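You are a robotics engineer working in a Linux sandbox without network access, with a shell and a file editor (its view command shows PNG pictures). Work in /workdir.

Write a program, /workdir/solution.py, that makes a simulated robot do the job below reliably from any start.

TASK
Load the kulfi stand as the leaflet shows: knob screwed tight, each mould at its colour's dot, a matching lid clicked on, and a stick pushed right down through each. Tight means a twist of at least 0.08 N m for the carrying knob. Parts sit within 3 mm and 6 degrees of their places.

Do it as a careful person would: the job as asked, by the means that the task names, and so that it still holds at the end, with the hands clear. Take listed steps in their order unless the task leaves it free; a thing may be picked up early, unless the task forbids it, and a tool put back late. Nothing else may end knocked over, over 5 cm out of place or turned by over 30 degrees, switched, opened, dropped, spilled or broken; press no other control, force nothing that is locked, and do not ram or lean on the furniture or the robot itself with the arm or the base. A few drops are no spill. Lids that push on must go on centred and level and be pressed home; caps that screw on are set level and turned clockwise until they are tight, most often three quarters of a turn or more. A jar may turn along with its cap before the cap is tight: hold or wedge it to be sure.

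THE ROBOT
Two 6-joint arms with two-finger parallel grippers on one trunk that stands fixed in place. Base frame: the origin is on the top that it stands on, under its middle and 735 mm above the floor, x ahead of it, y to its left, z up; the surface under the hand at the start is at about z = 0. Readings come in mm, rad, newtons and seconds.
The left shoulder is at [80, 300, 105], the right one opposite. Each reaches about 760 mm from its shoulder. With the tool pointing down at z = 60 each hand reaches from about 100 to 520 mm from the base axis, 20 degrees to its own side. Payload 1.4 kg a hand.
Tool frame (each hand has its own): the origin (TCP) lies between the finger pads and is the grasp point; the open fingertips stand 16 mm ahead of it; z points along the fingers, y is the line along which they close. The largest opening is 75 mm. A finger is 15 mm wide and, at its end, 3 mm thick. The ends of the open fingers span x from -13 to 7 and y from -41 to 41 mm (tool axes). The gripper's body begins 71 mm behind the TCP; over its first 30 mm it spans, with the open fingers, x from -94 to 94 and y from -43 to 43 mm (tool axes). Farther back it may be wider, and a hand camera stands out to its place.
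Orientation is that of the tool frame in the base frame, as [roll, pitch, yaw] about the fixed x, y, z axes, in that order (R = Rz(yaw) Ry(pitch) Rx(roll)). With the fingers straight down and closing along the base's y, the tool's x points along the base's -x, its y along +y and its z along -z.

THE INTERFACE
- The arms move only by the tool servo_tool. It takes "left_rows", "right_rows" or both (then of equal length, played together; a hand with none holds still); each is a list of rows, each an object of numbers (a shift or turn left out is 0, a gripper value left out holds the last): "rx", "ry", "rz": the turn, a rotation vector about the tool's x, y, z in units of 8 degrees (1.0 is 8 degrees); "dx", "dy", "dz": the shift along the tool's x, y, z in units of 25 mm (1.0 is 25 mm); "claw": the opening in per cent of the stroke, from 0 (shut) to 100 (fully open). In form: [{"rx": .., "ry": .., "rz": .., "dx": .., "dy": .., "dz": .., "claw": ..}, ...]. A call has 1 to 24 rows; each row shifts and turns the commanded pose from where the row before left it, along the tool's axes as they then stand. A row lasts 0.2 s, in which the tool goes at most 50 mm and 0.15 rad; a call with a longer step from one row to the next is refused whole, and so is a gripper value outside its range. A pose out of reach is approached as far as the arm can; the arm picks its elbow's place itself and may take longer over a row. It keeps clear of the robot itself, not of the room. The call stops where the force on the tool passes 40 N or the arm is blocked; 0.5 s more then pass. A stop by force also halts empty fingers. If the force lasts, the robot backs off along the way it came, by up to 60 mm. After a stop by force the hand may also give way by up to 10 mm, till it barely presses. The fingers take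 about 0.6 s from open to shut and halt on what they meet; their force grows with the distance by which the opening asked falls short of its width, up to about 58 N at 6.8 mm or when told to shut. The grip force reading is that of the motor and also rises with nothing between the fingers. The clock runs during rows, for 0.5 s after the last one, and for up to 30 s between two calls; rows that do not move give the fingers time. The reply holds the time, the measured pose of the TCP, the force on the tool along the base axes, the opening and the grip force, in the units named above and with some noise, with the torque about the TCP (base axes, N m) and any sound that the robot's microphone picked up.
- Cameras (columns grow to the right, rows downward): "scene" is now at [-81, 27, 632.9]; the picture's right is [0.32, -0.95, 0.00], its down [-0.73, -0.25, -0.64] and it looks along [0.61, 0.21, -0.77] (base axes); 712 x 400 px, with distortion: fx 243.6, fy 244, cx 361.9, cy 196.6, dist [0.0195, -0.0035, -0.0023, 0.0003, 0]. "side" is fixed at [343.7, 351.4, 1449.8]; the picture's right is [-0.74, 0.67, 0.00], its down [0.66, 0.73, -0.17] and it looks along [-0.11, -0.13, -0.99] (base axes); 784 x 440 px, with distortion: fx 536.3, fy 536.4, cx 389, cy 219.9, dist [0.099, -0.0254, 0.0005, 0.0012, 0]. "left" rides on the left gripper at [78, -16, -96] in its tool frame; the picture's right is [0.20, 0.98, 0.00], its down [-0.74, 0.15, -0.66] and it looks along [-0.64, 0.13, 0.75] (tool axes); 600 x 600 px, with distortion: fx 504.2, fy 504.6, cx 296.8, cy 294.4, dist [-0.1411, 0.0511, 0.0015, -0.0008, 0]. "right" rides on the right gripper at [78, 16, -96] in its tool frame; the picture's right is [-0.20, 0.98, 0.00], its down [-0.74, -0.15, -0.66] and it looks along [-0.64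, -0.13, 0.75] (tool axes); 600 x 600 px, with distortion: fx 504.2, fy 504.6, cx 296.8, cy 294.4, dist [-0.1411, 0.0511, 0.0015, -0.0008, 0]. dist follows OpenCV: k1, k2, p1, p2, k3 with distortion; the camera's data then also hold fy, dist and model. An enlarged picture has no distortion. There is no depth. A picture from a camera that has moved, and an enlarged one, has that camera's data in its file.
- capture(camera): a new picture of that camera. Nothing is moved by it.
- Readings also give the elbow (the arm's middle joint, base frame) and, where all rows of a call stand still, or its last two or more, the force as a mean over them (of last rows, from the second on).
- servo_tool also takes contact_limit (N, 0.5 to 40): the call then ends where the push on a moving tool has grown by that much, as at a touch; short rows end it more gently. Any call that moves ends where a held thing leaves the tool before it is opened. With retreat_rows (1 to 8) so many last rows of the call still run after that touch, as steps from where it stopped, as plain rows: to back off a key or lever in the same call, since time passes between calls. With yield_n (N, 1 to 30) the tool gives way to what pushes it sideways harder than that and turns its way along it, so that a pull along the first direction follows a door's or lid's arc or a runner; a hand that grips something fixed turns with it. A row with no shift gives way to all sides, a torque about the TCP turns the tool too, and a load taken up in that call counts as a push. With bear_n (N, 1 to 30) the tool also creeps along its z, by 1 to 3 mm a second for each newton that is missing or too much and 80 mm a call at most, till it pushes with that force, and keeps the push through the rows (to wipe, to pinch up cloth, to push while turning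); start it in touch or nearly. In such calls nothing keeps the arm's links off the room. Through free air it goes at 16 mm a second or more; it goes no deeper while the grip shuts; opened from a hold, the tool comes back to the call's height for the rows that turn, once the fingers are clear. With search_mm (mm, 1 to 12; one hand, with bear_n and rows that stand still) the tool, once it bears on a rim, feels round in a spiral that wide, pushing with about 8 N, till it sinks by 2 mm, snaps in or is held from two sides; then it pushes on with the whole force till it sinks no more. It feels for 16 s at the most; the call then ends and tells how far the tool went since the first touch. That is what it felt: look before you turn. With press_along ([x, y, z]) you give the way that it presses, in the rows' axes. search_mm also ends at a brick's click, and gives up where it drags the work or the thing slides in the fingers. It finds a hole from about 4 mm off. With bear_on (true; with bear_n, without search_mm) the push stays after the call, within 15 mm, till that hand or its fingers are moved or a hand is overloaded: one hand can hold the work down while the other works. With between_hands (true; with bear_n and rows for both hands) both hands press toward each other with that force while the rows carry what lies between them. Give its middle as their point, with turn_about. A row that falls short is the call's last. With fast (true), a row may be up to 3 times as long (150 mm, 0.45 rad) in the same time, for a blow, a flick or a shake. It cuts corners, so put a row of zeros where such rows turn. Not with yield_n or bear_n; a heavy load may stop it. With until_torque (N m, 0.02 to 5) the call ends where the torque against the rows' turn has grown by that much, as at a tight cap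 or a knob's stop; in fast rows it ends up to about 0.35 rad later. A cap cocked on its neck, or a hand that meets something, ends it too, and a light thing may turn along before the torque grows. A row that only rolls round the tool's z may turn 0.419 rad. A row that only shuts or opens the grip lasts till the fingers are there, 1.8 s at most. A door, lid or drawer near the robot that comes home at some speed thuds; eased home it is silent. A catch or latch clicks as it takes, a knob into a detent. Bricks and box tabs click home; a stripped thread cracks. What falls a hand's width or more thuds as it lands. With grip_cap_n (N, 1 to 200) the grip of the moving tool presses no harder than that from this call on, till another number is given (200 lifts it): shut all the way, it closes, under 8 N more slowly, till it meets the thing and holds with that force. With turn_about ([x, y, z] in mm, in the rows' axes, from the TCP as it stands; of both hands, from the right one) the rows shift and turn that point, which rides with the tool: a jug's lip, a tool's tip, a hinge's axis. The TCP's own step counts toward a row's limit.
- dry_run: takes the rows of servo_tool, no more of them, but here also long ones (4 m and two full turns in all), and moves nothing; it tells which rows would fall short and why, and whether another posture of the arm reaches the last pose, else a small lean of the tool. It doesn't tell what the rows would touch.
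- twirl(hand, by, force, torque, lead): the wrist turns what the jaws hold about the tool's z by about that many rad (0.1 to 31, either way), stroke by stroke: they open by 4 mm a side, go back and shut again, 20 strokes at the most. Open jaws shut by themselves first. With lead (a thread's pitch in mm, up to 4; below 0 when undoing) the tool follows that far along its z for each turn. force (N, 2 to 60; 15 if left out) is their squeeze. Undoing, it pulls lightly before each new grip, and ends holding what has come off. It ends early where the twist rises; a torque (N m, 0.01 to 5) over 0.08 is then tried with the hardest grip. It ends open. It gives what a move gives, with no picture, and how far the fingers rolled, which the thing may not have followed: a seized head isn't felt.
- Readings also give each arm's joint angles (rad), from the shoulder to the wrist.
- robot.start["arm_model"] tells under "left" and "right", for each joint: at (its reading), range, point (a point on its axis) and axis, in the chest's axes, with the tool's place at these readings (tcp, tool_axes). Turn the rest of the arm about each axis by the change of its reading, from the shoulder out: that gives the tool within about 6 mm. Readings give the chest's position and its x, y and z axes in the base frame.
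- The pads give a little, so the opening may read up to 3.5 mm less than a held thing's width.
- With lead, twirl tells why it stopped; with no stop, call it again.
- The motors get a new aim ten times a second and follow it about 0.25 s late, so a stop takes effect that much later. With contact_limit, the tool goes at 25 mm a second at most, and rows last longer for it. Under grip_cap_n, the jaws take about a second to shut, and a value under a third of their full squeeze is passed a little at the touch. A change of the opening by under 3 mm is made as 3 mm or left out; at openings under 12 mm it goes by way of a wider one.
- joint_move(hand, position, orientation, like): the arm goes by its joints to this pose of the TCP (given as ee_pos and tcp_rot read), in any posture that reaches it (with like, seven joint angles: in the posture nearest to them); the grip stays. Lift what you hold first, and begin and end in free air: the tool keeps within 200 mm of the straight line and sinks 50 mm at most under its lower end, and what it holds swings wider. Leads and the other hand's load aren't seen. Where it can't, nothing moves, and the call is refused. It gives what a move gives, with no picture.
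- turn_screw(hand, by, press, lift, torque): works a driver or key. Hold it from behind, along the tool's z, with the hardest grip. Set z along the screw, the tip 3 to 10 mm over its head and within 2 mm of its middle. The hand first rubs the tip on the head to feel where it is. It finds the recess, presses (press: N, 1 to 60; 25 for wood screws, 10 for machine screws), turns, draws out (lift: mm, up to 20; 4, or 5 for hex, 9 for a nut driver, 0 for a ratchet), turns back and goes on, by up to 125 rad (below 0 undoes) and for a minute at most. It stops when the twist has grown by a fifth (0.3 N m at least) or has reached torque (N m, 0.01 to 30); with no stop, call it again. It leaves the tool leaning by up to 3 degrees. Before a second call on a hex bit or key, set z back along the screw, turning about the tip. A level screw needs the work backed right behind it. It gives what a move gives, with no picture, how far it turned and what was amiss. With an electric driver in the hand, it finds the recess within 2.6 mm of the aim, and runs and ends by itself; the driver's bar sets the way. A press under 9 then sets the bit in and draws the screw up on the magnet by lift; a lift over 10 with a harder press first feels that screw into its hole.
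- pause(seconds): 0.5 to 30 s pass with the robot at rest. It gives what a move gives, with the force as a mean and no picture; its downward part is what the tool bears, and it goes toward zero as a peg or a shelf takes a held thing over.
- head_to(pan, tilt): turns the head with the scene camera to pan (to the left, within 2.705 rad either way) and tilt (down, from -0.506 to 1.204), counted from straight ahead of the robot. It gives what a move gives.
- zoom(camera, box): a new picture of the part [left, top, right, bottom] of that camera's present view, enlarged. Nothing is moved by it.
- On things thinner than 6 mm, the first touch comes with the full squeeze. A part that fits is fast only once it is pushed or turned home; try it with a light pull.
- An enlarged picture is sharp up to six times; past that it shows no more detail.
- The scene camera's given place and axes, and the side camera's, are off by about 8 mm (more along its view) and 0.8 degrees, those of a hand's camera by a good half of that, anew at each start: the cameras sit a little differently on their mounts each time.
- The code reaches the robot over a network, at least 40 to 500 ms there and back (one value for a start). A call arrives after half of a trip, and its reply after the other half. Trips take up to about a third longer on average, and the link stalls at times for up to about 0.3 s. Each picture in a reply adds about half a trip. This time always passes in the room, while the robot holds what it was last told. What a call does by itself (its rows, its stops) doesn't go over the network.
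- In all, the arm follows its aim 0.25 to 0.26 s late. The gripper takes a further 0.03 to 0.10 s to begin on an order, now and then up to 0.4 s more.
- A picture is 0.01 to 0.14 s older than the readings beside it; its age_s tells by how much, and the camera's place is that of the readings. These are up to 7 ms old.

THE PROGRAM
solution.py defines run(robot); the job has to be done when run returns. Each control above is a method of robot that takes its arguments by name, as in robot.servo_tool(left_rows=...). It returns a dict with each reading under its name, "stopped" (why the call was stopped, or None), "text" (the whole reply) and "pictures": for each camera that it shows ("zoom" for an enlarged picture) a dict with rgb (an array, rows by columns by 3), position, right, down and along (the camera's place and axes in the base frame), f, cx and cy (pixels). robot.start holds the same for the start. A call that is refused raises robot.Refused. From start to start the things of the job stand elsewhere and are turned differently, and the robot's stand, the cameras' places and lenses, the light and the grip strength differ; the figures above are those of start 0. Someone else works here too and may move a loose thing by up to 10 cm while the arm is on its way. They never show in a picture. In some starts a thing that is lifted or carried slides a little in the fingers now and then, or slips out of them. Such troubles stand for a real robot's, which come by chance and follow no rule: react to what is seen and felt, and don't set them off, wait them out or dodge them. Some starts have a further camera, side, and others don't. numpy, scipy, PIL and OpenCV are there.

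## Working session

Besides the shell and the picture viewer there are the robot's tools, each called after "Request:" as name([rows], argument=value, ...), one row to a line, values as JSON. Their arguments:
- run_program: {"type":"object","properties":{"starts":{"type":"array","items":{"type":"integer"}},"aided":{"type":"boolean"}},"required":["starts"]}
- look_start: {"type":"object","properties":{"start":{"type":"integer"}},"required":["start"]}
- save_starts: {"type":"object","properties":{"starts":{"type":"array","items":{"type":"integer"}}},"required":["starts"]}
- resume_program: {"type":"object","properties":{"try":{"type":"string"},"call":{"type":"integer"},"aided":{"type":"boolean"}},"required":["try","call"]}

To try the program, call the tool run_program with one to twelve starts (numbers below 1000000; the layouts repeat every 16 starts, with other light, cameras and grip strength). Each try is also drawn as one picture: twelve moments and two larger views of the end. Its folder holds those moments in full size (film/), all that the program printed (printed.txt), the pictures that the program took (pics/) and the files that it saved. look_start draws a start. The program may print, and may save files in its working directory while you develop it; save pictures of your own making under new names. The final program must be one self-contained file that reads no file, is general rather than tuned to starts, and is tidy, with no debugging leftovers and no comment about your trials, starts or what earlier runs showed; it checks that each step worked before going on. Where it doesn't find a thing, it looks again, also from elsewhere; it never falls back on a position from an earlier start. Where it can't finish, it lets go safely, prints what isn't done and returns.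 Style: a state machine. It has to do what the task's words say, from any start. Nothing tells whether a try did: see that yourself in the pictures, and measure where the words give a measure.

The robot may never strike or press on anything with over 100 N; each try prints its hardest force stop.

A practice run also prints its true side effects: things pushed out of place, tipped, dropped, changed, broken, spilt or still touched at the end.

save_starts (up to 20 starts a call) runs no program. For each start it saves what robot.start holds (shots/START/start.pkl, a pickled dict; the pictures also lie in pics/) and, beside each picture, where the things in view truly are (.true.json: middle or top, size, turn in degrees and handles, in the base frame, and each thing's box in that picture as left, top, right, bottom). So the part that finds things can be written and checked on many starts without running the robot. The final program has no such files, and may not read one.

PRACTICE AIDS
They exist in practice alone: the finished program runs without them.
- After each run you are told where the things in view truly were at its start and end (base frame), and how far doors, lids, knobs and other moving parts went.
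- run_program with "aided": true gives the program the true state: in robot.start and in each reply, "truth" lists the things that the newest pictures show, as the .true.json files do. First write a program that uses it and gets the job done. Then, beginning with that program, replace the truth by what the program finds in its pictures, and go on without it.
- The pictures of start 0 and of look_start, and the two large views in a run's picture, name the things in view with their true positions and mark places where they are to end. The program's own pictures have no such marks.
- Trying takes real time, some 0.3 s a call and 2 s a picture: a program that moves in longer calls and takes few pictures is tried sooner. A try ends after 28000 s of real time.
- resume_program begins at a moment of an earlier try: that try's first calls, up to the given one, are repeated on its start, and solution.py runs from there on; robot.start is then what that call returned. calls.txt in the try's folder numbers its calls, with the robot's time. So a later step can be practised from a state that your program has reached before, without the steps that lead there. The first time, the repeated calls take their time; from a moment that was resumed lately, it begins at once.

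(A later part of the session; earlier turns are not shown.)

```bash
cd /workdir; cat src/e_arm.py
```

```text
# ---------------------------------------------------------------- cameras and arms

def enlarge(robot, camera, start, direction, half_angle):
    """An enlarged picture about a direction that is given in the camera's axes."""
    picture = start["pictures"][camera]
    size = np.array(picture["rgb"].shape[1::-1], float)
    half = np.clip(half_angle * picture["f"] / size[1], 1 / 12, 0.5) * size
    middle = direction[:2] / max(direction[2], 1e-3) * picture["f"] + [picture["cx"], picture["cy"]]
    middle = np.clip(middle, half, size - half)
    box = [float(value) for value in (*(middle - half), *(middle + half))]
    return robot.zoom(camera=camera, box=box)["pictures"]["zoom"]


class Head:
    """The scene camera. errors holds the turn and the shift by which it is off its stated pose."""

    SPREAD = np.r_[np.full(3, 0.8 * DEG), np.full(3, 8.0)]

    def __init__(self, robot):
        self.robot, self.errors, self.balance = robot, np.zeros(6), np.ones(3)
        self.stated = camera_pose(robot.start["pictures"]["scene"])

    @staticmethod
    def camera(stated, errors):
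        return stated[0] + errors[3:], stated[1] @ turn(errors[:3])

    def correct(self, errors):
        self.errors = errors

    def look(self, point, size):
        eye, frame = self.camera(self.stated, self.errors)
        direction = (point - eye) @ frame
        picture = enlarge(self.robot, "scene", self.robot.start, direction, size / 2 / direction[2])
        self.stated = camera_pose(picture)
        view = View(picture, *self.camera(self.stated, self.errors), self.balance)
        view.source = self, self.stated
        return view


def hand_spheres(opening):
    """Centres and radii of spheres that cover the gripper and its camera, in the tool frame."""
    spheres = []
    for z in (14.5, 10, 4, -3, -11, -20, -29, -39, -50, -62):
        back, front, thick = (np.interp(z, FINGER_Z, edge) for edge in (FINGER_BACK, FINGER_FRONT, FINGER_THICK))
        r = min(thick / 2, 9)
        for x in np.linspace(back + r, front - r, 2 + int((front - back) / (6 + 2 * r))):
            for y in {r, thick - r}:
                spheres += [(x, side * (opening / 2 + y), z, r) for side in (-1, 1)]
    spheres += [(x, y, -82, 13) for x in np.linspace(-84, 0, 6) for y in np.linspace(-35, 35, 5)]
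    spheres += [(-46, 0, z, 34) for z in (-115, -140)] + [(-82, 0, -103, 16)]
    spheres += [(x, 0, -123 + 0.16 * x, 14) for x in (0, 20, 40, 60)]
    spheres = np.array(spheres)
    return spheres[:, :3], spheres[:, 3]


class Arm:
    """An arm with its hand camera.

    errors holds the six joints' offsets from their readings, the turn and the shift of the
    camera on its mount, and the shift of the arm's foot. Postures and poses here are the
    true ones, with these applied.
    """

    SPREAD = np.r_[np.array([0.7, 0.7, 1, 2.5, 2, 2, 0.4, 0.4, 0.4]) * DEG, 3, 3, 5, 11, 1.5, 1.5]
    STROKE = 75.0

    def __init__(self, robot, hand, room):
        self.robot, self.hand, self.room = robot, hand, room
        model, chest = robot.start["arm_model"][hand], np.array(robot.start["chest position"])
        self.stated, self.chain = Chain(model, chest), Chain(model, chest)
        eye, frame = camera_pose(robot.start["pictures"][hand])
        tool = Pose(model["tcp"] + chest, Rotation.from_matrix(np.array(model["tool_axes"]).T).as_matrix())
        self.mount = Pose(tool.local(eye), tool.frame.T @ frame)
        self.errors, self.balance = np.zeros(15), np.ones(3)
        self.other = self.load = self.grip = self.hold = None
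        self.barred = []        # postures where the robot would not go on, to spare itself
        self.random = np.random.default_rng(0)
        self.read(robot.start)

    # What it is and sees

    def read(self, reply):
        self.reply, self.opening = reply, reply[f"{self.hand}_opening"]
        self.reading = self.chain.angles(reply[f"{self.hand}_joint angles"])
        frame = Rotation.from_euler("xyz", reply[f"{self.hand}_tcp_rot"]).as_matrix()
        finer = self.stated.inverse(np.array(reply[f"{self.hand}_ee_pos"]), frame)
        if np.abs(finer - self.reading).max() < 0.02:
            self.reading = finer
        if self.load:
            self.load.pose = carried(self.hold, *self.pose)

    @property
    def posture(self):
        return self.reading + self.errors[:6]

    @property
    def pose(self):
        return self.chain.forward(self.posture)

    def lens(self, errors):
        return Pose(self.mount.origin + errors[9:12], self.mount.frame @ turn(errors[6:9]))

    def camera(self, reading, errors):
        pose = carried(self.lens(errors), *self.stated.forward(reading + errors[:6]))
        return pose.origin + errors[12:], pose.frame

    def correct(self, errors):
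        self.errors, self.chain.base = errors, self.stated.base + errors[12:]

    def look(self, point, size):
        """A picture from the hand that spans size mm about the point."""
        eye, frame = self.camera(self.reading, self.errors)
        direction = (point - eye) @ frame
        picture = enlarge(self.robot, self.hand, self.robot.start, direction, size / 2 / max(direction[2], 1))
        eye, frame = camera_pose(picture)
        axes = frame @ self.mount.frame.T
        self.reading = self.stated.inverse(eye - axes @ self.mount.origin, axes)
        tool, lens, opening = Pose(*self.pose), self.lens(self.errors).origin, self.opening
        view = View(picture, *self.camera(self.reading, self.errors), self.balance,
                    hides=lambda points: behind_fingers(tool.local(points), lens, opening))
        view.source = self, self.reading
        return view

    # Where it can go

    def postures(self, tcp, frame):
        """The postures for these poses, and how far each is from a joint's limit.

        Where the wrist cannot bend quite far enough, the tool leans outward a little, and
        the slack is negative by that lean. It is -inf for poses out of reach.
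        """
        q, ease = self.chain.inverse(tcp, frame), 0.0
        outward = np.cross(heading(np.nan_to_num(q[..., 0])), UP)
        for _ in range(2):
            ease = np.clip(ease + np.nan_to_num(q[..., 3] - self.errors[3] - self.chain.high[3] + 0.015), 0, 6 * DEG)
            q = self.chain.inverse(tcp, turn(outward * ease[..., None]) @ frame)
        slack = self.chain.slack(q - self.errors[:6])
        return np.nan_to_num(q), np.where(slack < -0.005, -np.inf, np.where(ease > 0, -ease, slack))

    def bones(self, q):
        """Centres of spheres of 42 mm that cover the wrist and the forearm."""
        joints = self.chain.joints(q)
        forearm = [joints[..., 1:2, :] * share + joints[..., 2:3, :] * (1 - share) for share in (0.25, 0.5)]
        return np.concatenate([joints[..., 2:, :]] + forearm, -2)

    def clearance(self, q, opening, ignore=(), with_load=True, floor=BOARD):
        """The least gap between this arm with its load and anything else, for each posture.

        floor is the height of the surface under the fingertips.
        """
        centres, radii = hand_spheres(opening)
        centres, radii = np.vstack([centres, self.mount.origin + [7, 0, -9]]), np.r_[radii, 22]
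        if self.load:
            ignore = (*ignore, self.load)
            if with_load:
                hull = self.hold.world(self.load.shape.hull)
                centres, radii = np.vstack([centres, hull]), np.r_[radii, np.ones(len(hull))]
        tcp, frame = self.chain.forward(q)
        hand = tcp[:, None] + centres @ frame.transpose(0, 2, 1)
        bones = self.bones(q)
        points, sizes = np.concatenate([hand, bones], 1), np.r_[radii, np.full(bones.shape[1], 42)]
        free = np.minimum(self.room.distance(points, ignore, 66.0), self.room.fence(points))
        floors = np.r_[np.where(centres[:, 2] > -35, floor, BOARD), np.full(bones.shape[1], BOARD)]
        free = np.minimum(free, points[..., 2] - floors + 3)
        for centre in (*self.other.bones(self.other.posture), self.other.pose[0] + 50 * UP):
            free = np.minimum(free, np.linalg.norm(points - centre, axis=-1) - 110)
        shoulder, elbow = self.chain.joints(q)[:, :2].transpose(1, 0, 2)
        for centre in (self.chain.base + 40 * UP, shoulder, (2 * shoulder + elbow) / 3, (shoulder + 2 * elbow) / 3):
            own = np.linalg.norm(hand - centre[..., None, :], axis=-1) - np.where(centres[:, 2] > -65, 36, 50)
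            free[:, :len(radii)] = np.minimum(free[:, :len(radii)], own)
        return np.min([(free - sizes).min(1)] + [self.effort(q, barred) / 3 - 12 for barred in self.barred], 0)

    def sight(self, tcp, frame, point, ignore=()):
        """How freely the camera sees the point from each pose, in mm."""
        eyes = tcp + frame @ self.mount.origin
        rays = point + (eyes - point)[:, None] * np.linspace(0.15, 1, 24)[:, None]
        return np.minimum(self.room.distance(rays, (*ignore, self.load)), self.room.fence(rays)).min(1)

    @staticmethod
    def effort(a, b):
        """Roughly how far the hand moves between two postures, in mm."""
        return np.linalg.norm((a - b) * [330, 330, 330, 200, 200, 110], axis=-1)

    def route(self, goal, opening, margin=10.0):
        """Postures that lead to the goal on straight lines in joint space, clear of everything."""
        start = self.posture
        ends = np.array([start, goal])
        room_at_ends = self.clearance(ends, opening)

        def passable(a, b):
            line = np.linspace(a, b, 3 + int(self.effort(a, b) / 9))
            needed = np.minimum(room_at_ends - 0.7 + self.effort(line[:, None], ends) / 15, margin).min(1)
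            return all((self.clearance(line[part], opening) > needed[part]).all()
                       for part in (slice(1, None, 4), slice(None)))

        if passable(start, goal):
            return [goal]
        tcp, frame = self.chain.forward(ends)
        share = self.random.choice([0, 0, 0.25, 0.5, 0.75, 1, 1], (500, 1))
        between, axes = self.chain.forward(start + share * (goal - start))
        scale = self.random.uniform(0, 1, (500, 1))
        places = between + self.random.normal(0, 70, (500, 3)) * scale ** 2 * [1, 1, 0]
        places[:, 2] += self.random.uniform(10, 150, 500)
        outward = np.cross(unit((places - self.chain.base) * [1, 1, 0]), UP)
        vias, slack = self.postures(places, turn(outward * scale * 25 * DEG) @ axes)
        vias = vias[slack > 0.03]
        vias = vias[self.clearance(vias, opening) > margin]
        vias = vias[np.argsort(self.effort(start, vias) + self.effort(vias, goal))][:140]
        near_start, near_goal = [], []
        for via in vias:
            leaves, arrives = passable(start, via), passable(via, goal)
            if leaves and arrives:
                return [via, goal]
            pairs = [(via, b) for b in near_goal] * leaves + [(a, via) for a in near_start] * arrives
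            for a, b in sorted(pairs, key=lambda pair: -min(self.chain.forward(np.array(pair))[0][:, 2]))[:3]:
                if passable(a, b):
                    return [a, b, goal]
            near_start += [via] * leaves
            near_goal += [via] * arrives
        if margin > 5:
            return self.route(goal, opening, 4.0)
        raise Trouble(f"the {self.hand} arm finds no free way")

    # How it moves

    def rows(self, postures, step, arc=0.12):
        """Rows of at most step mm and arc rad that lead through the postures, gently at both ends."""
        corners = np.vstack([self.posture, postures]) - self.errors[:6]
        line = np.vstack([np.linspace(a, b, 30) for a, b in zip(corners, corners[1:])])
        tcp, frame = self.chain.forward(line)
        lengths = np.maximum(np.linalg.norm(np.diff(tcp, axis=0), axis=1) / step,
                             angle_between(frame[1:], frame[:-1]) / arc)
        along = np.r_[0, np.cumsum(lengths + 1e-9)]
        count = int(np.ceil(along[-1]))
        marks = np.r_[0, np.arange(count) + 0.5, count] if count > 1 else np.array([0, 1])
        line = np.column_stack([np.interp(marks * along[-1] / count, along, joint) for joint in line.T])
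        tcp, frame = self.chain.forward(line)
        shifts = np.einsum("ni,nij->nj", np.diff(tcp, axis=0), frame[:-1]) / 25
        turns = Rotation.from_matrix(frame[:-1].transpose(0, 2, 1) @ frame[1:]).as_rotvec() / (8 * DEG)
        return [dict(zip(("dx", "dy", "dz", "rx", "ry", "rz"), map(float, row)))
                for row in np.hstack([shifts, turns])]

    def allows(self, tcp, frame):
        """Ask the robot whether it would go to a pose near by, or would stop short of itself."""
        goal = self.postures(tcp, frame)[0]
        if "would meet the robot" in self.robot.dry_run(**{f"{self.hand}_rows": self.rows([goal], 40, 0.5)})["text"]:
            self.barred.append(goal)
            return False
        return True

    def servo(self, rows, **options):
        """Play the rows; returns why they were stopped, or None."""
        for first in range(0, len(rows), 24):
            self.read(self.robot.servo_tool(**{f"{self.hand}_rows": rows[first:first + 24]}, **options))
            stopped = self.reply["stopped"]
            self.check_load(wait="left the tool" in (stopped or ""))
            if "would meet the robot" in self.reply["text"]:
                self.barred.append(self.posture)
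                raise Trouble(f"the {self.hand} arm comes too near the robot itself")
            if stopped:
                return stopped
        return None

    def check_load(self, wait):
        """Notice that the fingers have shut on nothing."""
        if self.load and wait:
            self.read(self.robot.pause(seconds=1.5))
        if self.load and self.opening < 0.6 * self.load.shape.radius:
            part, self.load = self.load, None
            part.lose()
            raise Trouble(f"the {part} slipped out of the fingers")

    def travel(self, goal, opening=None):
        """Go to a posture round all obstacles; an empty hand takes the opening on its way."""
        for via in self.route(goal, max(self.opening, opening or 0)):
            rows = self.rows([via], 22 if self.load else 32)
            if opening:
                rows[0]["claw"] = 100 * opening / self.STROKE
            if self.servo(rows):
                raise Trouble(f"the {self.hand} arm was stopped on its way")

    def slide(self, tcp, frame, step=15.0, arc=0.12, **options):
        """Go straight to a pose; returns why the move was stopped, or None."""
        here, axes = self.pose
        rotation = Rotation.from_matrix(frame @ axes.T).as_rotvec()
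        shares = np.linspace(0, 1, 7 + int(np.linalg.norm(rotation) / 0.1))[1:, None]
        line, slack = self.postures(here + shares * (tcp - here), turn(shares * rotation) @ axes)
        if slack.min() == -np.inf:
            raise Trouble(f"the {self.hand} arm cannot reach")
        return self.servo(self.rows(line, step, arc), **options)

    def creep(self, tcp, frame, touch=22):
        """Go slowly to a pose unless something is in the way; returns how far it fell short.

        Friction in the joints can pass for a touch, so a stop counts only when it recurs.
        """
        for attempt in range(4):
            before = self.pose[0]
            stopped = self.slide(tcp, frame, 5.0, contact_limit=touch)
            if not stopped or (attempt and np.linalg.norm(self.pose[0] - before) < 1.5):
                break
        return float(np.linalg.norm(tcp - self.pose[0]))

    def settle(self, tcp, frame, within=0.7):
        """Go to a pose near by, and correct what the soft joints leave of the way."""
        tip = self.hold.origin if self.load else np.array([0, 0, 12.0])
        goal, slack = self.postures(tcp, frame)
        if slack > -np.inf:
            eased = self.chain.forward(goal)[1]
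            tcp, frame = tcp + (frame - eased) @ tip, eased
        misses = []
        for _ in range(7):
            here, axes = self.pose
            off = tcp + frame @ tip - here - axes @ tip
            misses.append(np.linalg.norm(off))
            if len(misses) > 2 and misses[-1] > max(4, 0.7 * misses[-3]):
                self.ease_off(unit(off))
                raise Trouble(f"something is in the way of the {self.hand} hand")
            LOG('settle', off, angle_between(frame, axes) / DEG)  #dev
            if np.hypot(off[0], off[1]) < within and abs(off[2]) < 2 * within and angle_between(frame, axes) < 1.2 * DEG:
                return
            self.nudge(tcp, frame)

    def nudge(self, tcp, frame):
        """One step toward a pose near by; a short step is taken only in part, since it tends to overshoot."""
        here, axes = self.pose
        share = 1.0 if np.linalg.norm(tcp - here) > 3 else 0.8
        rotation = Rotation.from_matrix(frame @ axes.T).as_rotvec()
        if self.slide(here + share * (tcp - here), turn(share * rotation) @ axes, 8.0):
            raise Trouble(f"the {self.hand} arm was stopped")

    def push(self, direction, force, **options):
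        """Press in a direction with this force and ease off again; returns whether something snapped."""
        way = [float(value) for value in direction @ self.pose[1]]
        self.servo([{"dz": 0.0}] * 8, bear_n=force, press_along=way, **options)
        heard = self.reply["text"].partition("heard:")[2]
        self.ease_off(direction)
        return "snap" in heard or "click" in heard

    def ease_off(self, direction):
        """End the push of the soft joints: a stop at a touch brings their aim back to where the tool is."""
        step = dict(zip(("dx", "dy", "dz"), map(float, direction @ self.pose[1] * 1.5 / 25)))
        self.servo([step] * 4, contact_limit=0.5)

    def jaws(self, opening, **options):
        self.servo([{"claw": 100 * min(opening / self.STROKE, 1)}], **options)
```

```bash
cd /workdir; cat src/h_hand.py
```

```text
# ---------------------------------------------------------------- taking and setting down

@dataclass
class Grip:
    """How a part is taken: the point of its axis at height comes to the point pad of the tool."""

    height: float
    pad: tuple
    width: float
    play: float         # how much wider the fingers are opened
    force: float
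    hover: float        # how far above it the hand first looks
    lift: float
    tilt: float = 0.0   # degrees between the fingers and the part's axis
    cost: float = 0.0

    @property
    def hold(self):
        axes = tool_frame(0, self.tilt * DEG).T
        return Pose(self.pad - axes[:, 2] * self.height, axes)


AWKWARD = 200           # the least cost of a grip that serves to pick a part up, but not to fit it
STEEPEST = 62           # the greatest tilt of a grip with which a part can be stood up


def grips(usual, tilts, waists, depths):
    """The usual grip at its tilts, and then grips for a fallen part at each (height, width) of waists."""
    found = [replace(usual, tilt=tilt, cost=8 * rank) for rank, tilt in enumerate(tilts)]
    for (rank, (height, width)), depth, play, side, tilt in product(
            enumerate(waists), depths, (usual.play, 8), (1, -1),
            (8, 25, 40, 45, 52, 60, 75, 90, 105, 120, 135, 150, 170)):
        regrips = (tilt > STEEPEST) + (tilt > 140)
        cost = (AWKWARD + 25 * rank + 8 * (depth - depths[0]) + 6 * min(usual.play - play, 10)
                + (300 * regrips or max(tilt - 40, 0)))
        found.append(replace(usual, height=height, width=width, pad=(0, 0, depth), play=play, tilt=side * tilt, cost=cost))
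    return sorted(found, key=lambda grip: grip.cost)


GRIPS = {
    KNOB: grips(Grip(19.5, (0, 0, 0), 28.7, 17, 30, 45, 30), (0,), [(25, 28.7), (8, 16)], (4, 11)),
    MOULD: grips(Grip(81, (-2, 0, 0), 41.6, 16, 30, 40, 50), (20, 25, 15),
                 [(81, 41.6), (60, 40), (40, 36), (18, 31)], (0, 7)),
    LID: grips(Grip(7.5, (0.5, 0, 12.5), 49, 14, 40, 40, 35), (12, 18, 6, 24, 0), [(7, 49)], (7, 12.5)),
    STICK: grips(Grip(96, (-2, 0, 0), 7, 33, 50, 36, 45), (26, 30, 22),
                 [(90, 7), (106, 7), (74, 7), (58, 7)], (6, 13, 15))}
SPINS = turn(np.outer(np.arange(0, 360, 7.5) * DEG, UP))


def tool_for(hold, pose):
    """The TCP and tool axes that bring a part with this hold to this pose."""
    frame = pose.frame @ hold.frame.T
    return pose.origin - frame @ hold.origin, frame


def over(tcp, frame, rise):
    """The tool pose from which the fingers come down by rise without moving along their closing line."""
    closing = frame[..., 1]
    return tcp + unit(UP - closing * closing[..., 2:] + 1e-9) * rise, frame


class Hands:
    """Takes parts and sets them down, with a look before and after each step."""

    def __init__(self, room, eyes):
        self.room, self.eyes, self.right = room, eyes, eyes.arms[1]

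    def rate(self, arm, part, tcp, frames, rise, opening, ignore, floor):
        """A cost for coming down on each tool pose from rise above it; infinite where it can't be done.

        After setbacks with the part the costs are shaken, so that the next try goes another way.
        """
        cost = arm.random.uniform(0, 40 * min(part.setbacks, 3), len(tcp))
        postures, slack = arm.postures(*over(tcp, frames, rise * np.array([0, 0.3, 0.65, 1])[:, None, None]))
        slack = slack.min(0)
        free = np.where(slack > -np.inf, 14.0, -np.inf)
        for q in postures:
            able = free > -2
            if able.any():
                free[able] = np.minimum(free[able], arm.clearance(q[able], opening, ignore, False, floor))
        cost += np.interp(free, [-2, 1, 14], [500, 65, 0]) + np.interp(slack, [-0.1, 0, 0.12], [180, 30, 0])
        cost += arm.effort(postures[-1], arm.posture) / 60 + np.abs(postures[0][:, 5]) * 8
        return np.where(free > -2, cost, np.inf)

    def plan_grip(self, arm, part, pose, limit=np.inf):
        """The cost of taking the part from a pose, the best grip, and the part's pose spun to suit it."""
        best, poses = (limit, None, pose), [pose]
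        if part.shape is STICK and fallen(pose):
            poses.append(flipped(STICK, pose))
        on_table = pose.world(part.shape.hull)[:, 2].min() < BOARD / 2
        for grip, pose in product(GRIPS[part.shape], poses):
            point, frames = pose.at(grip.height), pose.frame @ SPINS @ grip.hold.frame.T
            cost = grip.cost + 200 * np.abs(frames[:, 2, 1])
            spins = np.flatnonzero((cost < best[0]) & (frames[:, 2, 2] < -0.5) & (np.abs(frames[:, 2, 1]) < 0.65))
            if not len(spins):
                continue
            frames, opening, floor = frames[spins], grip.width + grip.play, 0.0 if on_table and point[2] < 45 else BOARD
            tcp = point - frames @ grip.pad
            cost = cost[spins] + self.rate(arm, part, tcp, frames, grip.hover, opening, [part], floor)
            if cost.min() < best[0]:
                cost += 3 * (12 - arm.sight(tcp, frames, point, [part])).clip(0, 15)
                if floor == 0:
                    tips = tcp[:, None] + np.array([[0, 1, 0], [0, -1, 0]]) * (opening / 2 + 2) @ frames.transpose(0, 2, 1)
                    cost += 6 * (10 - self.room.elbow_room(tips).min(1).clip(0, 10))
            if cost.min() < best[0]:
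                best = cost.min(), grip, Pose(pose.origin, pose.frame @ SPINS[spins[cost.argmin()]])
        return best

    def glance(self, arm, part, radius, spread, view=None):
        """Measure a part afresh with the hand camera; returns whether it was seen."""
        shape = part.shape
        view = view or arm.look(part.pose.world(shape.middle), 2 * max(shape.radius, shape.height / 2.4) + 2 * radius + 25)
        pose = self.eyes.measure(view, part, radius, spread)
        if pose:
            part.pose = aligned(pose, part.pose.frame)
        return pose is not None

    def sight(self, arm, part, radius, spread):
        if not self.glance(arm, part, radius, spread):
            if part.ring is None:
                part.lose()
            raise Trouble(f"the {part} is not seen where it was")

    def glance_fitted(self, arm, part):
        """Measure a part in the stand against the stand; returns whether it was seen."""
        view = self.eyes.register(arm, part.pose.at(part.shape.height - 12))
        return self.glance(arm, part, 4, (2, 1.5, 1 * DEG) if part.done else (3, 4, 2 * DEG), view)

    def take(self, arm, part, lift=True):
        for _ in range(8):
            cost, grip, expected = self.plan_grip(arm, part, part.pose)
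            LOG('plan_grip', str(part), 'cost', cost, grip and (grip.height, grip.pad[2], grip.tilt, grip.play))  #dev
            if grip is None:
                raise Trouble(f"the {arm.hand} hand cannot get at the {part}")
            part.pose = expected
            arm.travel(arm.postures(*over(*tool_for(grip.hold, expected), grip.hover))[0], grip.width + grip.play)
            self.sight(arm, part, 20, self.eyes.resting(part, 6))
            if gap(part.pose.origin, expected.origin) < 8 and arm.allows(*tool_for(grip.hold, part.pose)):
                break
        arm.settle(*over(*tool_for(grip.hold, part.pose), grip.hover * 0.7), within=2)
        arm.creep(*tool_for(grip.hold, part.pose))
        self.sight(arm, part, 4, self.eyes.resting(part, 2))
        tcp, frame = tool_for(grip.hold, part.pose)
        LOG('take off', (tcp - arm.pose[0]) @ frame)  #dev
        if np.linalg.norm(tcp - arm.pose[0]) > 9:
            raise Trouble(f"the hand was stopped short of the {part}")
        arm.settle(tcp, frame, within=1)
        self.grasp(arm, part, grip)
        if lift:
            part.ring = None
            arm.creep(tcp + (part.pose.axis if lean(part.pose.axis) < 30 * DEG else UP) * grip.lift, frame)
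            self.inspect(arm)

    def grasp(self, arm, part, grip):
        tool = Pose(*arm.pose)
        arm.jaws(0, grip_cap_n=grip.force)
        if not 0.8 * grip.width - 2.5 < arm.opening < 2 * part.shape.radius + 3:
            arm.jaws(grip.width + grip.play)
            raise Trouble(f"the fingers did not close on the {part}")
        arm.load, arm.grip = part, grip
        arm.hold = Pose(tool.local(part.pose.origin), tool.frame.T @ part.pose.frame)
        arm.hold.origin[1] -= arm.hold.at(grip.height)[1]

    def inspect(self, arm, view=None):
        """Measure how the part lies in the fingers; it may have slid down or swung in them."""
        part, tool = arm.load, Pose(*arm.pose)
        shape, expected, best = part.shape, part.pose, None
        view = view or arm.look(expected.world(shape.middle), 2 * max(shape.radius, shape.height / 2.4) + 40)
        spread = (1.0, 2.5, 1.5 * DEG) if shape is STICK else (3, 3, 4 * DEG)
        for swung in (0, -10, 10, -20, 20, -32, 32, -45, 45):
            if best is None or best.support < 0.6:
                pivot, rotation = expected.at(arm.grip.height), turn(tool.frame[:, 1] * swung * DEG)
                part.pose = Pose(pivot + rotation @ (expected.origin - pivot), rotation @ expected.frame)
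                pose = self.eyes.measure(view, part, 3, spread, np.arange(-12, 28, 2))
                best = pose if pose and (best is None or pose.support > best.support + 0.05) else best
        part.pose = aligned(best, expected.frame) if best else expected
        if best is None:
            raise Trouble(f"the {part} is not seen in the fingers")
        arm.hold = Pose(tool.local(part.pose.origin), tool.frame.T @ part.pose.frame)
        LOG('hold', arm.hold.at(arm.grip.height), arm.hold.axis / DEG)  #dev

    def plan_bring(self, arm, target, hover, ignore):
        """The cost of bringing the held part down on a pose, and the posture at hover above it."""
        frames = target.frame @ SPINS @ arm.hold.frame.T
        tcp = target.origin - frames @ arm.hold.origin
        cost = self.rate(arm, arm.load, tcp, frames, hover, arm.grip.width + 12, ignore, 0.0)
        for rise in (hover, 0):
            point = target.at(max(rise * 0.7, arm.load.shape.height - 12))
            cost += 2.5 * (18 - arm.sight(tcp + UP * rise, frames, point, [STAND, *ignore])).clip(0, 25)
        cost += 400 * np.abs(frames[:, 2, 1])
        return cost.min(), arm.postures(tcp[cost.argmin()] + UP * hover, frames[cost.argmin()])[0]

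    def aim(self, arm, target):
        """The tool pose that brings the held part to the target without spinning it."""
        return tool_for(arm.hold, aligned(target, arm.load.pose.frame))

    def enter(self, arm, ring, mouth, until):
        """Centre the held part by sight at mouth above its seat, and lower it to until above it."""
        part, room = arm.load, self.room
        arm.settle(*self.aim(arm, room.seat(part.shape, ring).raised(mouth + 4)), within=2.5)
        for attempt in range(8):
            self.inspect(arm, self.eyes.register(arm, part.pose.at(min(part.shape.height / 2, 25))))
            seat = room.seat(part.shape, ring)
            LOG('centre', seat.local(part.pose.origin), lean(part.pose.axis) / DEG)  #dev
            if gap(seat.at(mouth), part.pose.origin) < 0.7 + 0.1 * attempt:
                break
            arm.nudge(*self.aim(arm, seat.raised(mouth + 3)))
        arm.creep(*self.aim(arm, seat.raised(until)))
        for feel in (False, True):
            if feel:
                arm.push(-seat.axis, 10, search_mm=4)
            self.inspect(arm)
            LOG('entered', seat.local(part.pose.origin))  #dev
            if seat.local(part.pose.origin)[2] < mouth - 3:
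                part.ring = ring
                return
        raise Trouble(f"the {part} did not go in")

    def twist(self, arm, arc, weight):
        """Turn the held knob clockwise as far as the wrist goes; returns whether it resisted twice running.

        The hand aims weight mm too low, which holds the stand down.
        """
        stuck = False
        if weight:
            arm.slide(arm.pose[0] - UP * weight, arm.pose[1])
        while (angle := min(arm.reading[5] + 100 * DEG, 170 * DEG)) > 12 * DEG:
            tcp, frame = arm.pose
            stopped = arm.slide(tcp - UP * (angle / (2 * np.pi) + 0.3), turn(-UP * angle) @ frame,
                                arc=arc, until_torque=0.2)
            LOG('stroke', angle_between(frame, arm.pose[1]) / DEG, angle / DEG)  #dev
            if not stopped:
                break
            if stuck and angle_between(frame, arm.pose[1]) < 10 * DEG:
                return True
            stuck, arc = True, 0.05
        if weight:
            arm.ease_off(-UP)
        return False

    def wind_back(self, arm):
        """Let go of the knob, turn the hand back and take hold again."""
        knob, grip, arm.load = arm.load, arm.grip, None
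        arm.jaws(grip.width + grip.play)
        tcp, frame = arm.pose
        arm.slide(tcp, turn(UP * min(85 * DEG - arm.reading[5], 170 * DEG)) @ frame, arc=0.14)
        if not self.glance_fitted(arm, knob):
            raise Trouble("the knob is not seen on the stud")
        arm.settle(knob.pose.at(grip.height), swing(arm.pose[1][:, 2], -self.room.stand.axis) @ arm.pose[1])
        self.grasp(arm, knob, grip)

    def get_clear(self, arm):
        """Raise the hand over everything; it keeps hold of a part that is not in its place yet."""
        arm.check_load(wait=True)
        if arm.load and arm.load.ring is not None:
            arm.ease_off(-UP)
            self.let_go(arm, 5)
        tcp, frame = arm.pose
        heights = np.arange(tcp[2] + 5, 190, 5)[:, None]
        heights = heights[arm.postures(tcp * [1, 1, 0] + UP * heights, frame)[1] > -np.inf]
        if len(heights):
            arm.creep(tcp * [1, 1, 0] + UP * heights.max(), frame)

    def let_go(self, arm, rise):
        """Open the fingers and draw the hand up off the part."""
        arm.load = None
        arm.jaws(arm.opening + 13)
        tcp, frame = arm.pose
        arm.creep(tcp + UP * rise, frame)

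    def lower(self, arm, target):
        """Bring the held part down until it rests, and let go of it."""
        if arm.creep(*self.aim(arm, target)) > 4:
            arm.ease_off(-UP)
        self.let_go(arm, arm.grip.hover)

    def plan_rest(self, arm, place):
        """How best to put the held part on the table: upright if the hold allows, else for a better grip."""
        part, shape = arm.load, arm.load.shape
        for tilt in {KNOB: (0, 72, 180), MOULD: (0, 83.5), LID: (0, 25, 88, 180), STICK: (90,)}[shape]:
            best = 1500, None, None
            for azimuth in np.arange(0, 360, 30 if tilt % 180 else 360) * DEG:
                frame = turn(heading(azimuth) * tilt * DEG)
                way = Pose(place - frame @ shape.middle, frame)
                way = way.raised(-way.world(np.vstack([shape.hull, shape.points]))[:, 2].min())
                cost, posture = self.plan_bring(arm, way, 20, [])
                if tilt > 45 and cost < best[0]:
                    cost += min(self.plan_grip(taker, part, way, best[0] - cost)[0] for taker in {arm, self.right})
                best = min(best, (cost, way, posture), key=lambda plan: plan[0])
            if best[1]:
                LOG('plan_rest', tilt, best[0])  #dev
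                return best[1:]
        return None, None

    def set_down(self, arm, place):
        part = arm.load
        target, posture = self.plan_rest(arm, place)
        if target is None:
            self.abandon(arm, place)
            raise Trouble(f"the {part} could not be set down properly")
        arm.travel(posture)
        self.inspect(arm)
        arm.settle(*self.aim(arm, target.raised(6)), within=1.5)
        self.lower(arm, target.raised(-0.5))
        if lean(target.axis) < 45 * DEG:
            part.pose = aligned(upright(part.pose.origin * [1, 1, 0]), part.pose.frame)
        self.sight(arm, part, 8, (6, 3, 3 * DEG))

    def abandon(self, arm, place):
        """Put a part down by feel alone, when it is not known how it lies in the fingers."""
        part = arm.load
        lowest = part.pose.world(part.shape.hull)[:, 2].min()
        tcp, frame = arm.pose
        azimuth = np.arctan2(*(place - arm.chain.base)[1::-1])
        axes = tool_frame(azimuth, max(lean(-frame[:, 2]), 10 * DEG))
        arm.travel(arm.postures(place + UP * (tcp[2] - lowest + 40), axes)[0])
        arm.creep(place + UP * 20, axes, touch=16)
        arm.ease_off(-UP)
        self.let_go(arm, 40)
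        part.lose()
```

```bash
cd /workdir; cat src/g_look.py
```

```text
# ---------------------------------------------------------------- finding things

COUNTS = {KNOB: 1, MOULD: 6, LID: 6, STICK: 6}


def resting_ways(shape, usual):
    """(axes, height of the middle) for the ways in which a part stands, or else may lie."""
    if usual:
        levels = (0, BOARD) if shape is LID else (BOARD,) if shape is STICK else (BOARD, 0)
        return [(np.eye(3), level + shape.height / 2) for level in levels]
    tilt, height, count = {LID: (25, 19, 8), MOULD: (83.5, 22, 24), KNOB: (72, 17, 16), STICK: (90, HOLDER + 3.5, 48)}[shape]
    return [(turn(heading(angle) * tilt * DEG), height) for angle in np.arange(count) * 2 * np.pi / count]


def directions(count):
    """Unit vectors that are spread evenly all round."""
    z = np.linspace(1, -1, 2 * count + 1)[1::2, None]
    return heading(np.arange(count) * np.pi * (3 - 5 ** 0.5)) * np.sqrt(1 - z ** 2) + UP * z


class Eyes:
    """Finds, measures and keeps track of the stand and the parts."""

    def __init__(self, robot, room, arms):
        self.robot, self.room, self.arms = robot, room, arms
        self.head = Head(robot)
        self.calibration = Calibration(room, [*arms, self.head])

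    def stand_in(self, view, centre, radius):
        """The stand as the view shows it, turned to match what is known of it."""
        pose = find_stand(view, centre, radius)
        if pose and self.room.stand and pose.frame[:, 0] @ self.room.stand.frame[:, 0] < 0:
            pose.frame = pose.frame @ turn(UP * np.pi)
        SHOW(view, [(STAND, pose)], 'stand')  #dev
        return pose

    def register(self, arm, point, size=170):
        """Measure the stand with all that is fitted in it from where the hand is now; returns the view.

        The joints have some play, so only what one picture shows is exactly placed against each other.
        """
        room, view = self.room, arm.look(point, size)
        lines = [visible_outline(view, STAND, room.stand, room.cover(STAND))]
        lines += [visible_outline(view, part.shape, part.pose, room.cover(part)) for part in room.parts if part.done]
        whole, moved = Lines(lines, point), upright((0, 0, 0))
        for yaw in (0, -4, 4, -8, 8, -12, -16, -20, -25):
            if moved.support < (0.45 if abs(yaw) < 5 else 0.35):
                rotation = turn(UP * yaw * DEG)
                guess = Pose(room.stand.origin - rotation @ room.stand.origin, rotation)
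                found = best_fit(view, whole, guess, (2.5, 1.5, 0.05 * DEG, 0.4 * DEG), enough=0.6)
                moved = max(moved, found, key=lambda pose: pose.support)
        SHOW(view, [(whole, moved)], f'register yaw {moved.frame[1, 0] / DEG:.2f}', None, upright((0, 0, 0)))  #dev
        if moved.support < 0.35:
            raise Trouble("the stand is not as it was")
        room.shift_stand(moved)
        return view

    def relocate(self):
        """Look from the head whether the stand has been moved."""
        room = self.room
        view = self.head.look(room.stand.origin, 420)
        pose = self.stand_in(view, room.stand.origin, 130)
        if pose and (gap(pose.origin, room.stand.origin) > 6 or angle_between(pose.frame, room.stand.frame) > 5 * DEG):
            rotation = turn(UP * np.arctan2(*(pose.frame @ room.stand.frame.T)[1::-1, 0]))
            room.shift_stand(Pose((pose.origin - rotation @ room.stand.origin) * [1, 1, 0], rotation))

    def audit(self, views):
        """Measure the topmost part at each place of the stand, and look for missing parts in their seats."""
        room = self.room
        for ring in range(POST + 1):
            for shape in (KNOB,) if ring == POST else (MOULD, LID, STICK):
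                colour = STAND.COLOURS[ring] if shape.colour == "any" else shape.colour
                part = room.in_ring(shape, ring)
                if part is None and self.missing(shape) > 0:
                    self.look_in_seat(views, Part(shape, colour, room.seat(shape, ring), ring))
                elif part and not (shape is MOULD and room.in_ring(LID, ring)):
                    self.reassess(views, part)
                if not (part and part.done):
                    break

    def look_in_seat(self, views, part):
        """Admit a part that has fallen into its place, or part of the way."""
        seat = part.pose
        for rise in range(0, 30 if part.shape is not STICK else 90, 4):
            part.pose = seat.raised(rise)
            found = [pose for view in views if (pose := self.witness(view, part))]
            if len(found) > 1 and (part.shape is not STICK or any(self.shows_end(view, found[0]) for view in views)):
                part.pose = max(found, key=lambda pose: pose.support)
                return self.admit(part)

    def reassess(self, views, part):
        """Measure a part in the stand; it is lost if the views should show it and don't."""
        spread = (2, 1.5, 1 * DEG) if part.done else (4, 5, 4 * DEG)
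        views = [view for view in views if self.in_sight(view, part, 0.6)]
        found = [pose for view in views if (pose := self.measure(view, part, 5, spread))]
        if found:
            fits = [Part(part.shape, part.colour, aligned(pose, part.pose.frame), part.ring) for pose in found]
            best = max(fits, key=lambda fit: (self.room.sits(fit, 1), fit.pose.support))
            LOG('audit', str(part), len(found), self.room.offset(best))  #dev
            if not (part.done and self.room.sits(best, 1.5)):
                part.pose, part.done = best.pose, False
            if self.room.offset(part)[0] > 9:
                part.ring, part.home = None, False
        elif len(views) > 1 and not part.done:
            part.lose()

    def cover(self, shape, pose, *ignore):
        """What hides a part; one that stands as high as the boards may be in a holder."""
        racked = shape in (MOULD, STICK) and abs(pose.origin[2] - BOARD) < 6 and lean(pose.axis) < 10 * DEG
        return self.room.cover(*ignore, below=HOLDER if racked else -np.inf)

    def measure(self, view, part, radius, spread, sinks=(0,)):
        """The part's pose if the view shows it within radius of its place, or lower by one of sinks."""
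        guess = part.pose
        hidden = self.cover(part.shape, guess, part)
        places = np.vstack([grid_around(guess.origin - UP * sink, radius, 2.0) for sink in sinks])
        scores = scan(view, view.mask(part.shape.colour), part.shape, guess.frame, places, hidden)
        starts = [guess] + [Pose(places[scores.argmax()], guess.frame)] * bool(scores.max() > 0.1)
        pose = None
        for start in starts:
            if pose is None or (pose.support < 0.93 and np.linalg.norm(start.origin - pose.origin) > 2):
                found = best_fit(view, part.shape, start, spread, hidden)
                pose = max(pose or found, found, key=lambda p: p.support)
        colour = self.colour(view, part.shape, pose)
        enough = 0.38 if part.shape is STICK and fallen(pose) else 0.5
        good = pose.support > enough if colour == part.colour else pose.support > 0.8 and colour is None
        SHOW(view, [(part.shape, pose)], f'{part} {good}', hidden, guess)  #dev
        return pose if good else None

    def in_sight(self, view, part, share=0.85):
        points = part.pose.world(part.shape.hull)
        points = points[part.pose.local(points)[:, 2] > part.shape.height - 30]
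        return (view.shows(points) & ~self.room.cover(part)(points, view.eye)).mean() > share

    def review(self, view, shapes, radius):
        """Measure the loose parts that the view should show, and return those that it does."""
        seen = []
        for part in self.room.parts:
            if part.shape in shapes and part.ring is None and not part.lost and self.in_sight(view, part):
                pose = self.measure(view, part, radius, self.resting(part, 10))
                part.lost = pose is None
                if pose:
                    part.pose = pose
                    seen.append(part)
        return seen

    @staticmethod
    def resting(part, level):
        """How far a resting part may be from where it is thought to be, for a fit."""
        if part.shape is STICK:
            return level, 1.5, 1.5 * DEG
        return level, level, (1.5 if lean(part.pose.axis) < 7 * DEG else 4) * DEG

    @staticmethod
    def colour(view, shape, pose):
        skin = pose.world(shape.skin)
        skin = skin[view.shows(skin)]
        names = FLAVOURS if shape.colour == "any" else [shape.colour]
        shares = {name: view.paint(name, skin).sum() / max(len(skin), 1) for name in names}
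        best = max(shares, key=shares.get)
        return best if shares[best] > 0.3 else None

    @staticmethod
    def shows_end(view, pose):
        """Whether a stick ends where it should; the edges of other wooden things run on."""
        for way in (pose, flipped(STICK, pose)):
            points, tangents = visible_outline(view, STICK, way, lambda points, eye: way.local(points)[:, 2] < 112.6)
            if len(points) > 5 and way.axis[2] > -0.7 and view.nearest_edges(
                    view.project(points), view.normals(points, tangents), np.ones(len(points)))[1].mean() > 0.7:
                return True
        return False

    def missing(self, shape):
        return COUNTS[shape] - sum(not part.lost for part in self.room.all(shape))

    def overview(self):
        """Pictures of the whole table from the head."""
        return [self.head.look(np.array([270.0, y, 40]), 360) for y in (-330, -110, 110, 340)]

    def explained(self, view, shape):
        """The pixels that known parts of this shape's sort of colour take up."""
        mask = np.zeros(view.rgb.shape[:2], np.float32)
        for part in self.room.parts:
            hull = part.pose.world(part.shape.hull)
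            if not part.lost and part.shape.colour == shape.colour and view.covers(hull).any():
                cv2.fillConvexPoly(mask, cv2.convexHull(view.project(hull).clip(-2000, 2000).astype(np.int32)), 1)
        return mask

    def unexplained(self, view, shape, colour, near=None):
        """The pixels that have this colour in full, and that no known part accounts for.

        Given a point that it is near, wood counts only where it is as thin as a stick.
        """
        mask = view.mask(f"full {colour}" if shape.colour == "any" else colour)
        if shape is STICK and near is not None:
            width = int(15 * view.focal / max(view.depth(near), 80)) + 1
            mask = cv2.morphologyEx(mask, cv2.MORPH_TOPHAT, np.ones((width, width))) * (1 - view.mask("full orange"))
        return mask * (1 - self.explained(view, shape))

    def resting_leads(self, views, shape, usual):
        """The likeliest poses of unknown parts that rest on a level top, each with the view that shows it best."""
        cells = np.stack(np.meshgrid(np.arange(40, 500, 2.5), np.arange(-520, 620, 2.5), [0.0]), -1).reshape(-1, 3)
        cells, leads = cells[self.room.fence(cells) > -5], []
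        if shape is STICK and not usual:
            cells = cells[self.room.distance(cells + 20 * UP, [STAND, *self.room.parts]) < 0]
        masks = [self.unexplained(view, shape, shape.colour) for view in views]
        steep = [np.flatnonzero(view.covers(cells + 25 * UP, -60) & (unit(view.eye - cells)[:, 2] > 0.5)) for view in views]
        for frame, height in resting_ways(shape, usual) if len(cells) else ():
            origin = UP * height - frame @ shape.middle
            places, hidden = cells + origin, self.cover(shape, Pose(origin, frame))
            scores = np.zeros((len(views), len(places)))
            for score, view, mask, shown in zip(scores, views, masks, steep):
                if len(shown):
                    score[shown] = scan(view, mask, shape, frame, places[shown], hidden)
            total = np.sort(scores, 0)[-3:].clip(0).sum(0) * (scores.max(0) > 0.26)
            for _ in range(16 if usual else 5):
                best = total.argmax()
                if total[best] > 0:
                    leads.append((total[best], Pose(places[best], frame), views[scores[:, best].argmax()]))
                    total[np.linalg.norm(places - places[best], axis=1) < 9 + shape.radius / 2] = 0
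        spread = (2, 1.5, 1.5 * DEG) if shape is STICK and usual else (8, 6, (2 if usual else 12) * DEG)
        for _, guess, view in sorted(leads, key=lambda lead: -lead[0])[:40]:
            if not self.taken(view, shape, guess):
                pose = best_fit(view, shape, guess, spread, self.cover(shape, guess))
                if pose.support > 0.5:
                    yield pose, view, spread

    def stray_leads(self, views, shape, colour, centre):
        """Poses at any lean and height near the centre, where a part would fill unexplained colour in the views."""
        cells = np.vstack([grid_around(centre * [1, 1, 0] + UP * z, 130, 4.0) for z in range(4, 170, 4)])
        solid, maps, votes = self.room.distance(cells, beyond=2.0) < 1, [], []
        views = [view for view in views if view.covers(cells[::50]).mean() > 0.2]
        for view in views:
            sign = self.unexplained(view, shape, colour, centre) + view.mask(colour) - 1
            maps.append((sign, view.depth_map(cells, solid, 4.0)))
            blur = view.focal / view.depth(centre) * shape.radius / 3
            votes.append(view.read(cv2.GaussianBlur(sign + sign.clip(0), (0, 0), blur), maps[-1][1], cells))
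        total = np.sum(votes, 0) * (np.sum(np.array(votes) > 0.3, 0) > 1) * (self.room.fence(cells) > 0)
        cells, leads = cells[np.argsort(-total)[:min(400, (total > 0).sum())]], []
        points = (shape.hull - shape.middle)[::len(shape.hull) // 23] * 0.9

        def filling(middles, frame):
            score, spots = 0, middles[..., None, :] + points @ frame.T
            for view, (sign, depths) in zip(views, maps):
                facing = abs(unit(view.eye - centre) @ frame[:, 2])
                area = np.pi * shape.radius * facing + 2 * shape.height * np.sqrt(1 - facing ** 2)
                score += area * view.read(sign, depths, spots).mean(-1)
            return score * (spots[..., 2].min(-1) > -4)

        for axis in directions(800 if shape is STICK else 160) if len(cells) else ():
            if axis[2] > 0 or shape is not STICK:
                frame = swing(UP, axis)
                scores = filling(cells, frame)
                leads.append((scores.max(), Pose(cells[scores.argmax()] - frame @ shape.middle, frame)))
        spread, hidden = (8, 8, 15 * DEG), self.room.cover()
        guesses = [guess for score, guess in sorted(leads, key=lambda lead: -lead[0])[:8] if score > 0]
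        for shift in (-8, -4, 4, 8) * (shape is STICK):
            guesses += [Pose(guess.at(shift), guess.frame) for guess in guesses[:2]]
        if shape is not STICK:
            guesses += [flipped(shape, guess) for guess in guesses[:4]]
        poses = [fit(views, shape, guess, spread, hidden, (5, 4, 3, 2.5, 1.8, 1.2, 0.8, 0.6)) for guess in guesses]
        poses.sort(key=lambda pose: -filling(pose.world(shape.middle), pose.frame) * (pose.support + (shape is STICK)))
        for pose in poses[:4]:
            if pose.support > 0.25:
                yield pose, max(views, key=lambda view: len(visible_outline(view, shape, pose, hidden)[0])), spread

    def witness(self, view, part):
        """The part's pose as the view shows it, if enough of it is in view and near its place."""
        shape, pose = part.shape, part.pose
        shown = visible_outline(view, shape, pose, self.cover(shape, pose))[0]
        if len(shown) < 0.45 * len(shape.outline(pose.local(view.eye))[0]):
            return None
        found = self.measure(view, part, 5, (2, 1.5, 1 * DEG))
        if not found or np.linalg.norm(found.world(shape.middle) - pose.world(shape.middle)) > 8:
            return None
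        if shape is STICK:
            core = view.project(found.at(np.c_[10:111:10]))
            if fallen(found) and sample(self.unexplained(view, shape, "wood", found.origin), core).mean() > 0.55:
                return found
            return found if found.support > 0.72 and sample(self.explained(view, shape), core[4:]).mean() < 0.55 else None
        return found if found.support > 0.62 else None

    def discover(self, shape, leads, views, needed=2):
        """Add the leads that are borne out from enough places; returns where others may lie."""
        hints = []
        while self.missing(shape) > 0 and (lead := next(leads, None)):
            pose, view, spread = lead
            part = Part(shape, self.colour(view, shape, pose), pose)
            if not part.colour or self.taken(view, shape, pose):
                continue
            witnesses = {other: found for other in views if (found := self.witness(other, part))}
            count = len({tuple(np.round(other.eye / 20)) for other in witnesses})
            if shape is STICK and not (fallen(pose) and count > 2 or any(self.shows_end(*w) for w in witnesses.items())):
                continue
            SHOW(view, [(shape, pose)], f'discover {part} {count}', self.cover(shape, pose))  #dev
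            if count >= needed:
                part.pose = fit(witnesses, shape, pose, spread, self.cover(shape, pose), (2.5, 1.8, 1.2, 0.8, 0.6))
                self.admit(part)
            elif count and all(gap(hint, pose.world(shape.middle)) > 25 for hint in hints):
                hints.append(pose.world(shape.middle))
        return hints

    def census(self, views, others=(), centre=None):
        """Add the missing parts that the views show, however they rest; returns places worth a look."""
        everything, hints = [*views, *others], []
        for stage in ("usual", "stray", "unusual"):
            for shape in COUNTS:
                if stage != "stray":
                    sources = [self.resting_leads(views, shape, stage == "usual")]
                else:
                    sources = [self.stray_leads(everything, shape, colour, centre)
                               for colour in self.lacking(shape) if centre is not None]
                hints += [(shape, hint) for leads in sources for hint in self.discover(shape, leads, everything)]
        return [place for shape, place in hints if self.missing(shape) > 0] + self.glimpses(views)

    def lacking(self, shape):
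        """The colours in which a part of this shape is missing."""
        colours = FLAVOURS if shape.colour == "any" else [shape.colour]
        found = [part.colour for part in self.room.all(shape) if not part.lost]
        return [colour for colour in colours if found.count(colour) < COUNTS[shape] / len(colours)]

    def glimpses(self, views):
        """Places where the views show some of the colour of a missing lid or mould."""
        cells, room = self.room.cells() + 20 * UP, self.room
        if self.missing(LID) <= 0 and self.missing(MOULD) <= 0:
            return []
        seen = sum(cv2.erode(sample(self.unexplained(view, LID, "any"), view.project(cells)), np.ones((4, 4)))
                   * (unit(view.eye - cells)[..., 2] > 0.5) for view in views)
        seen *= (room.fence(cells) > 15) & (room.distance(cells, room.holders) > 12)
        count, _, stats, centres = cv2.connectedComponentsWithStats((seen > 0.5).astype(np.uint8))
        largest = sorted(range(1, count), key=lambda i: -stats[i, cv2.CC_STAT_AREA])[:3]
        return [cells[int(centres[i, 1]), int(centres[i, 0])] for i in largest]

    def complete(self):
        return all(self.missing(shape) <= 0 for shape in COUNTS)

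    def taken(self, view, shape, pose):
        """Whether known parts fill this place, or cover it in the view."""
        core = np.array([pose.at(shape.height * share) for share in (0.35, 0.5, 0.75)])
        if self.room.distance(core, self.room.holders).min() < min(shape.radius - 4, 3):
            return True
        return self.room.cover()(pose.world(shape.skin), view.eye).mean() > 0.5

    def admit(self, found):
        """Take a newly found part for a lost one of its kind, or add it."""
        alike = [part for part in self.room.all(found.shape) if part.colour == found.colour]
        lost = [part for part in alike if part.lost]
        if lost:
            part = min(lost, key=lambda part: gap(part.pose.origin, found.pose.origin))
            part.pose, part.ring, part.lost, part.done = found.pose, found.ring, False, False
        elif len(alike) < (2 if found.colour in FLAVOURS else COUNTS[found.shape]):
            self.room.parts.append(found)

    def vantage(self, arm, point, azimuth, tilt=15 * DEG, height=175.0):
        """Bring the hand camera to where it sees the point well, from about this direction."""
        turns, tilts, rays, heights = (a.ravel() for a in np.meshgrid(
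            np.arange(-120, 121, 15) * DEG, np.arange(-10, 46, 5) * DEG, np.array([16, 21, 27, 34]) * DEG,
            height + np.array([-70, -35, 0, 20, 45])))
        frames = tool_frame(azimuth + turns, tilts)
        lens, aside = frames @ arm.mount.origin, np.full(len(rays), -arm.mount.origin[1] / 200)
        sights = np.einsum("nij,nj->ni", frames, np.column_stack([-np.sin(rays), aside, np.cos(rays)]))
        tcp = point - lens + sights * ((heights + lens[:, 2] - point[2]) / sights[:, 2])[:, None]
        q, slack = arm.postures(tcp, frames)
        cost = (np.abs(turns) + 2 * np.abs(tilts - tilt) + 2 * np.abs(rays - 21 * DEG)) / DEG + np.abs(heights - height) / 2
        able = np.flatnonzero(slack > 0.06)
        able = able[np.argsort(cost[able])][:600]
        able = able[arm.clearance(q[able], arm.STROKE) > 18] if len(able) else able
        if not len(able):
            return False
        blind = arm.sight(tcp[able], frames[able], point + 25 * UP, [STAND]) < 3
        arm.travel(q[able[np.argmin(cost[able] + 60 * blind)]], None if arm.load else arm.STROKE)
        return True
```

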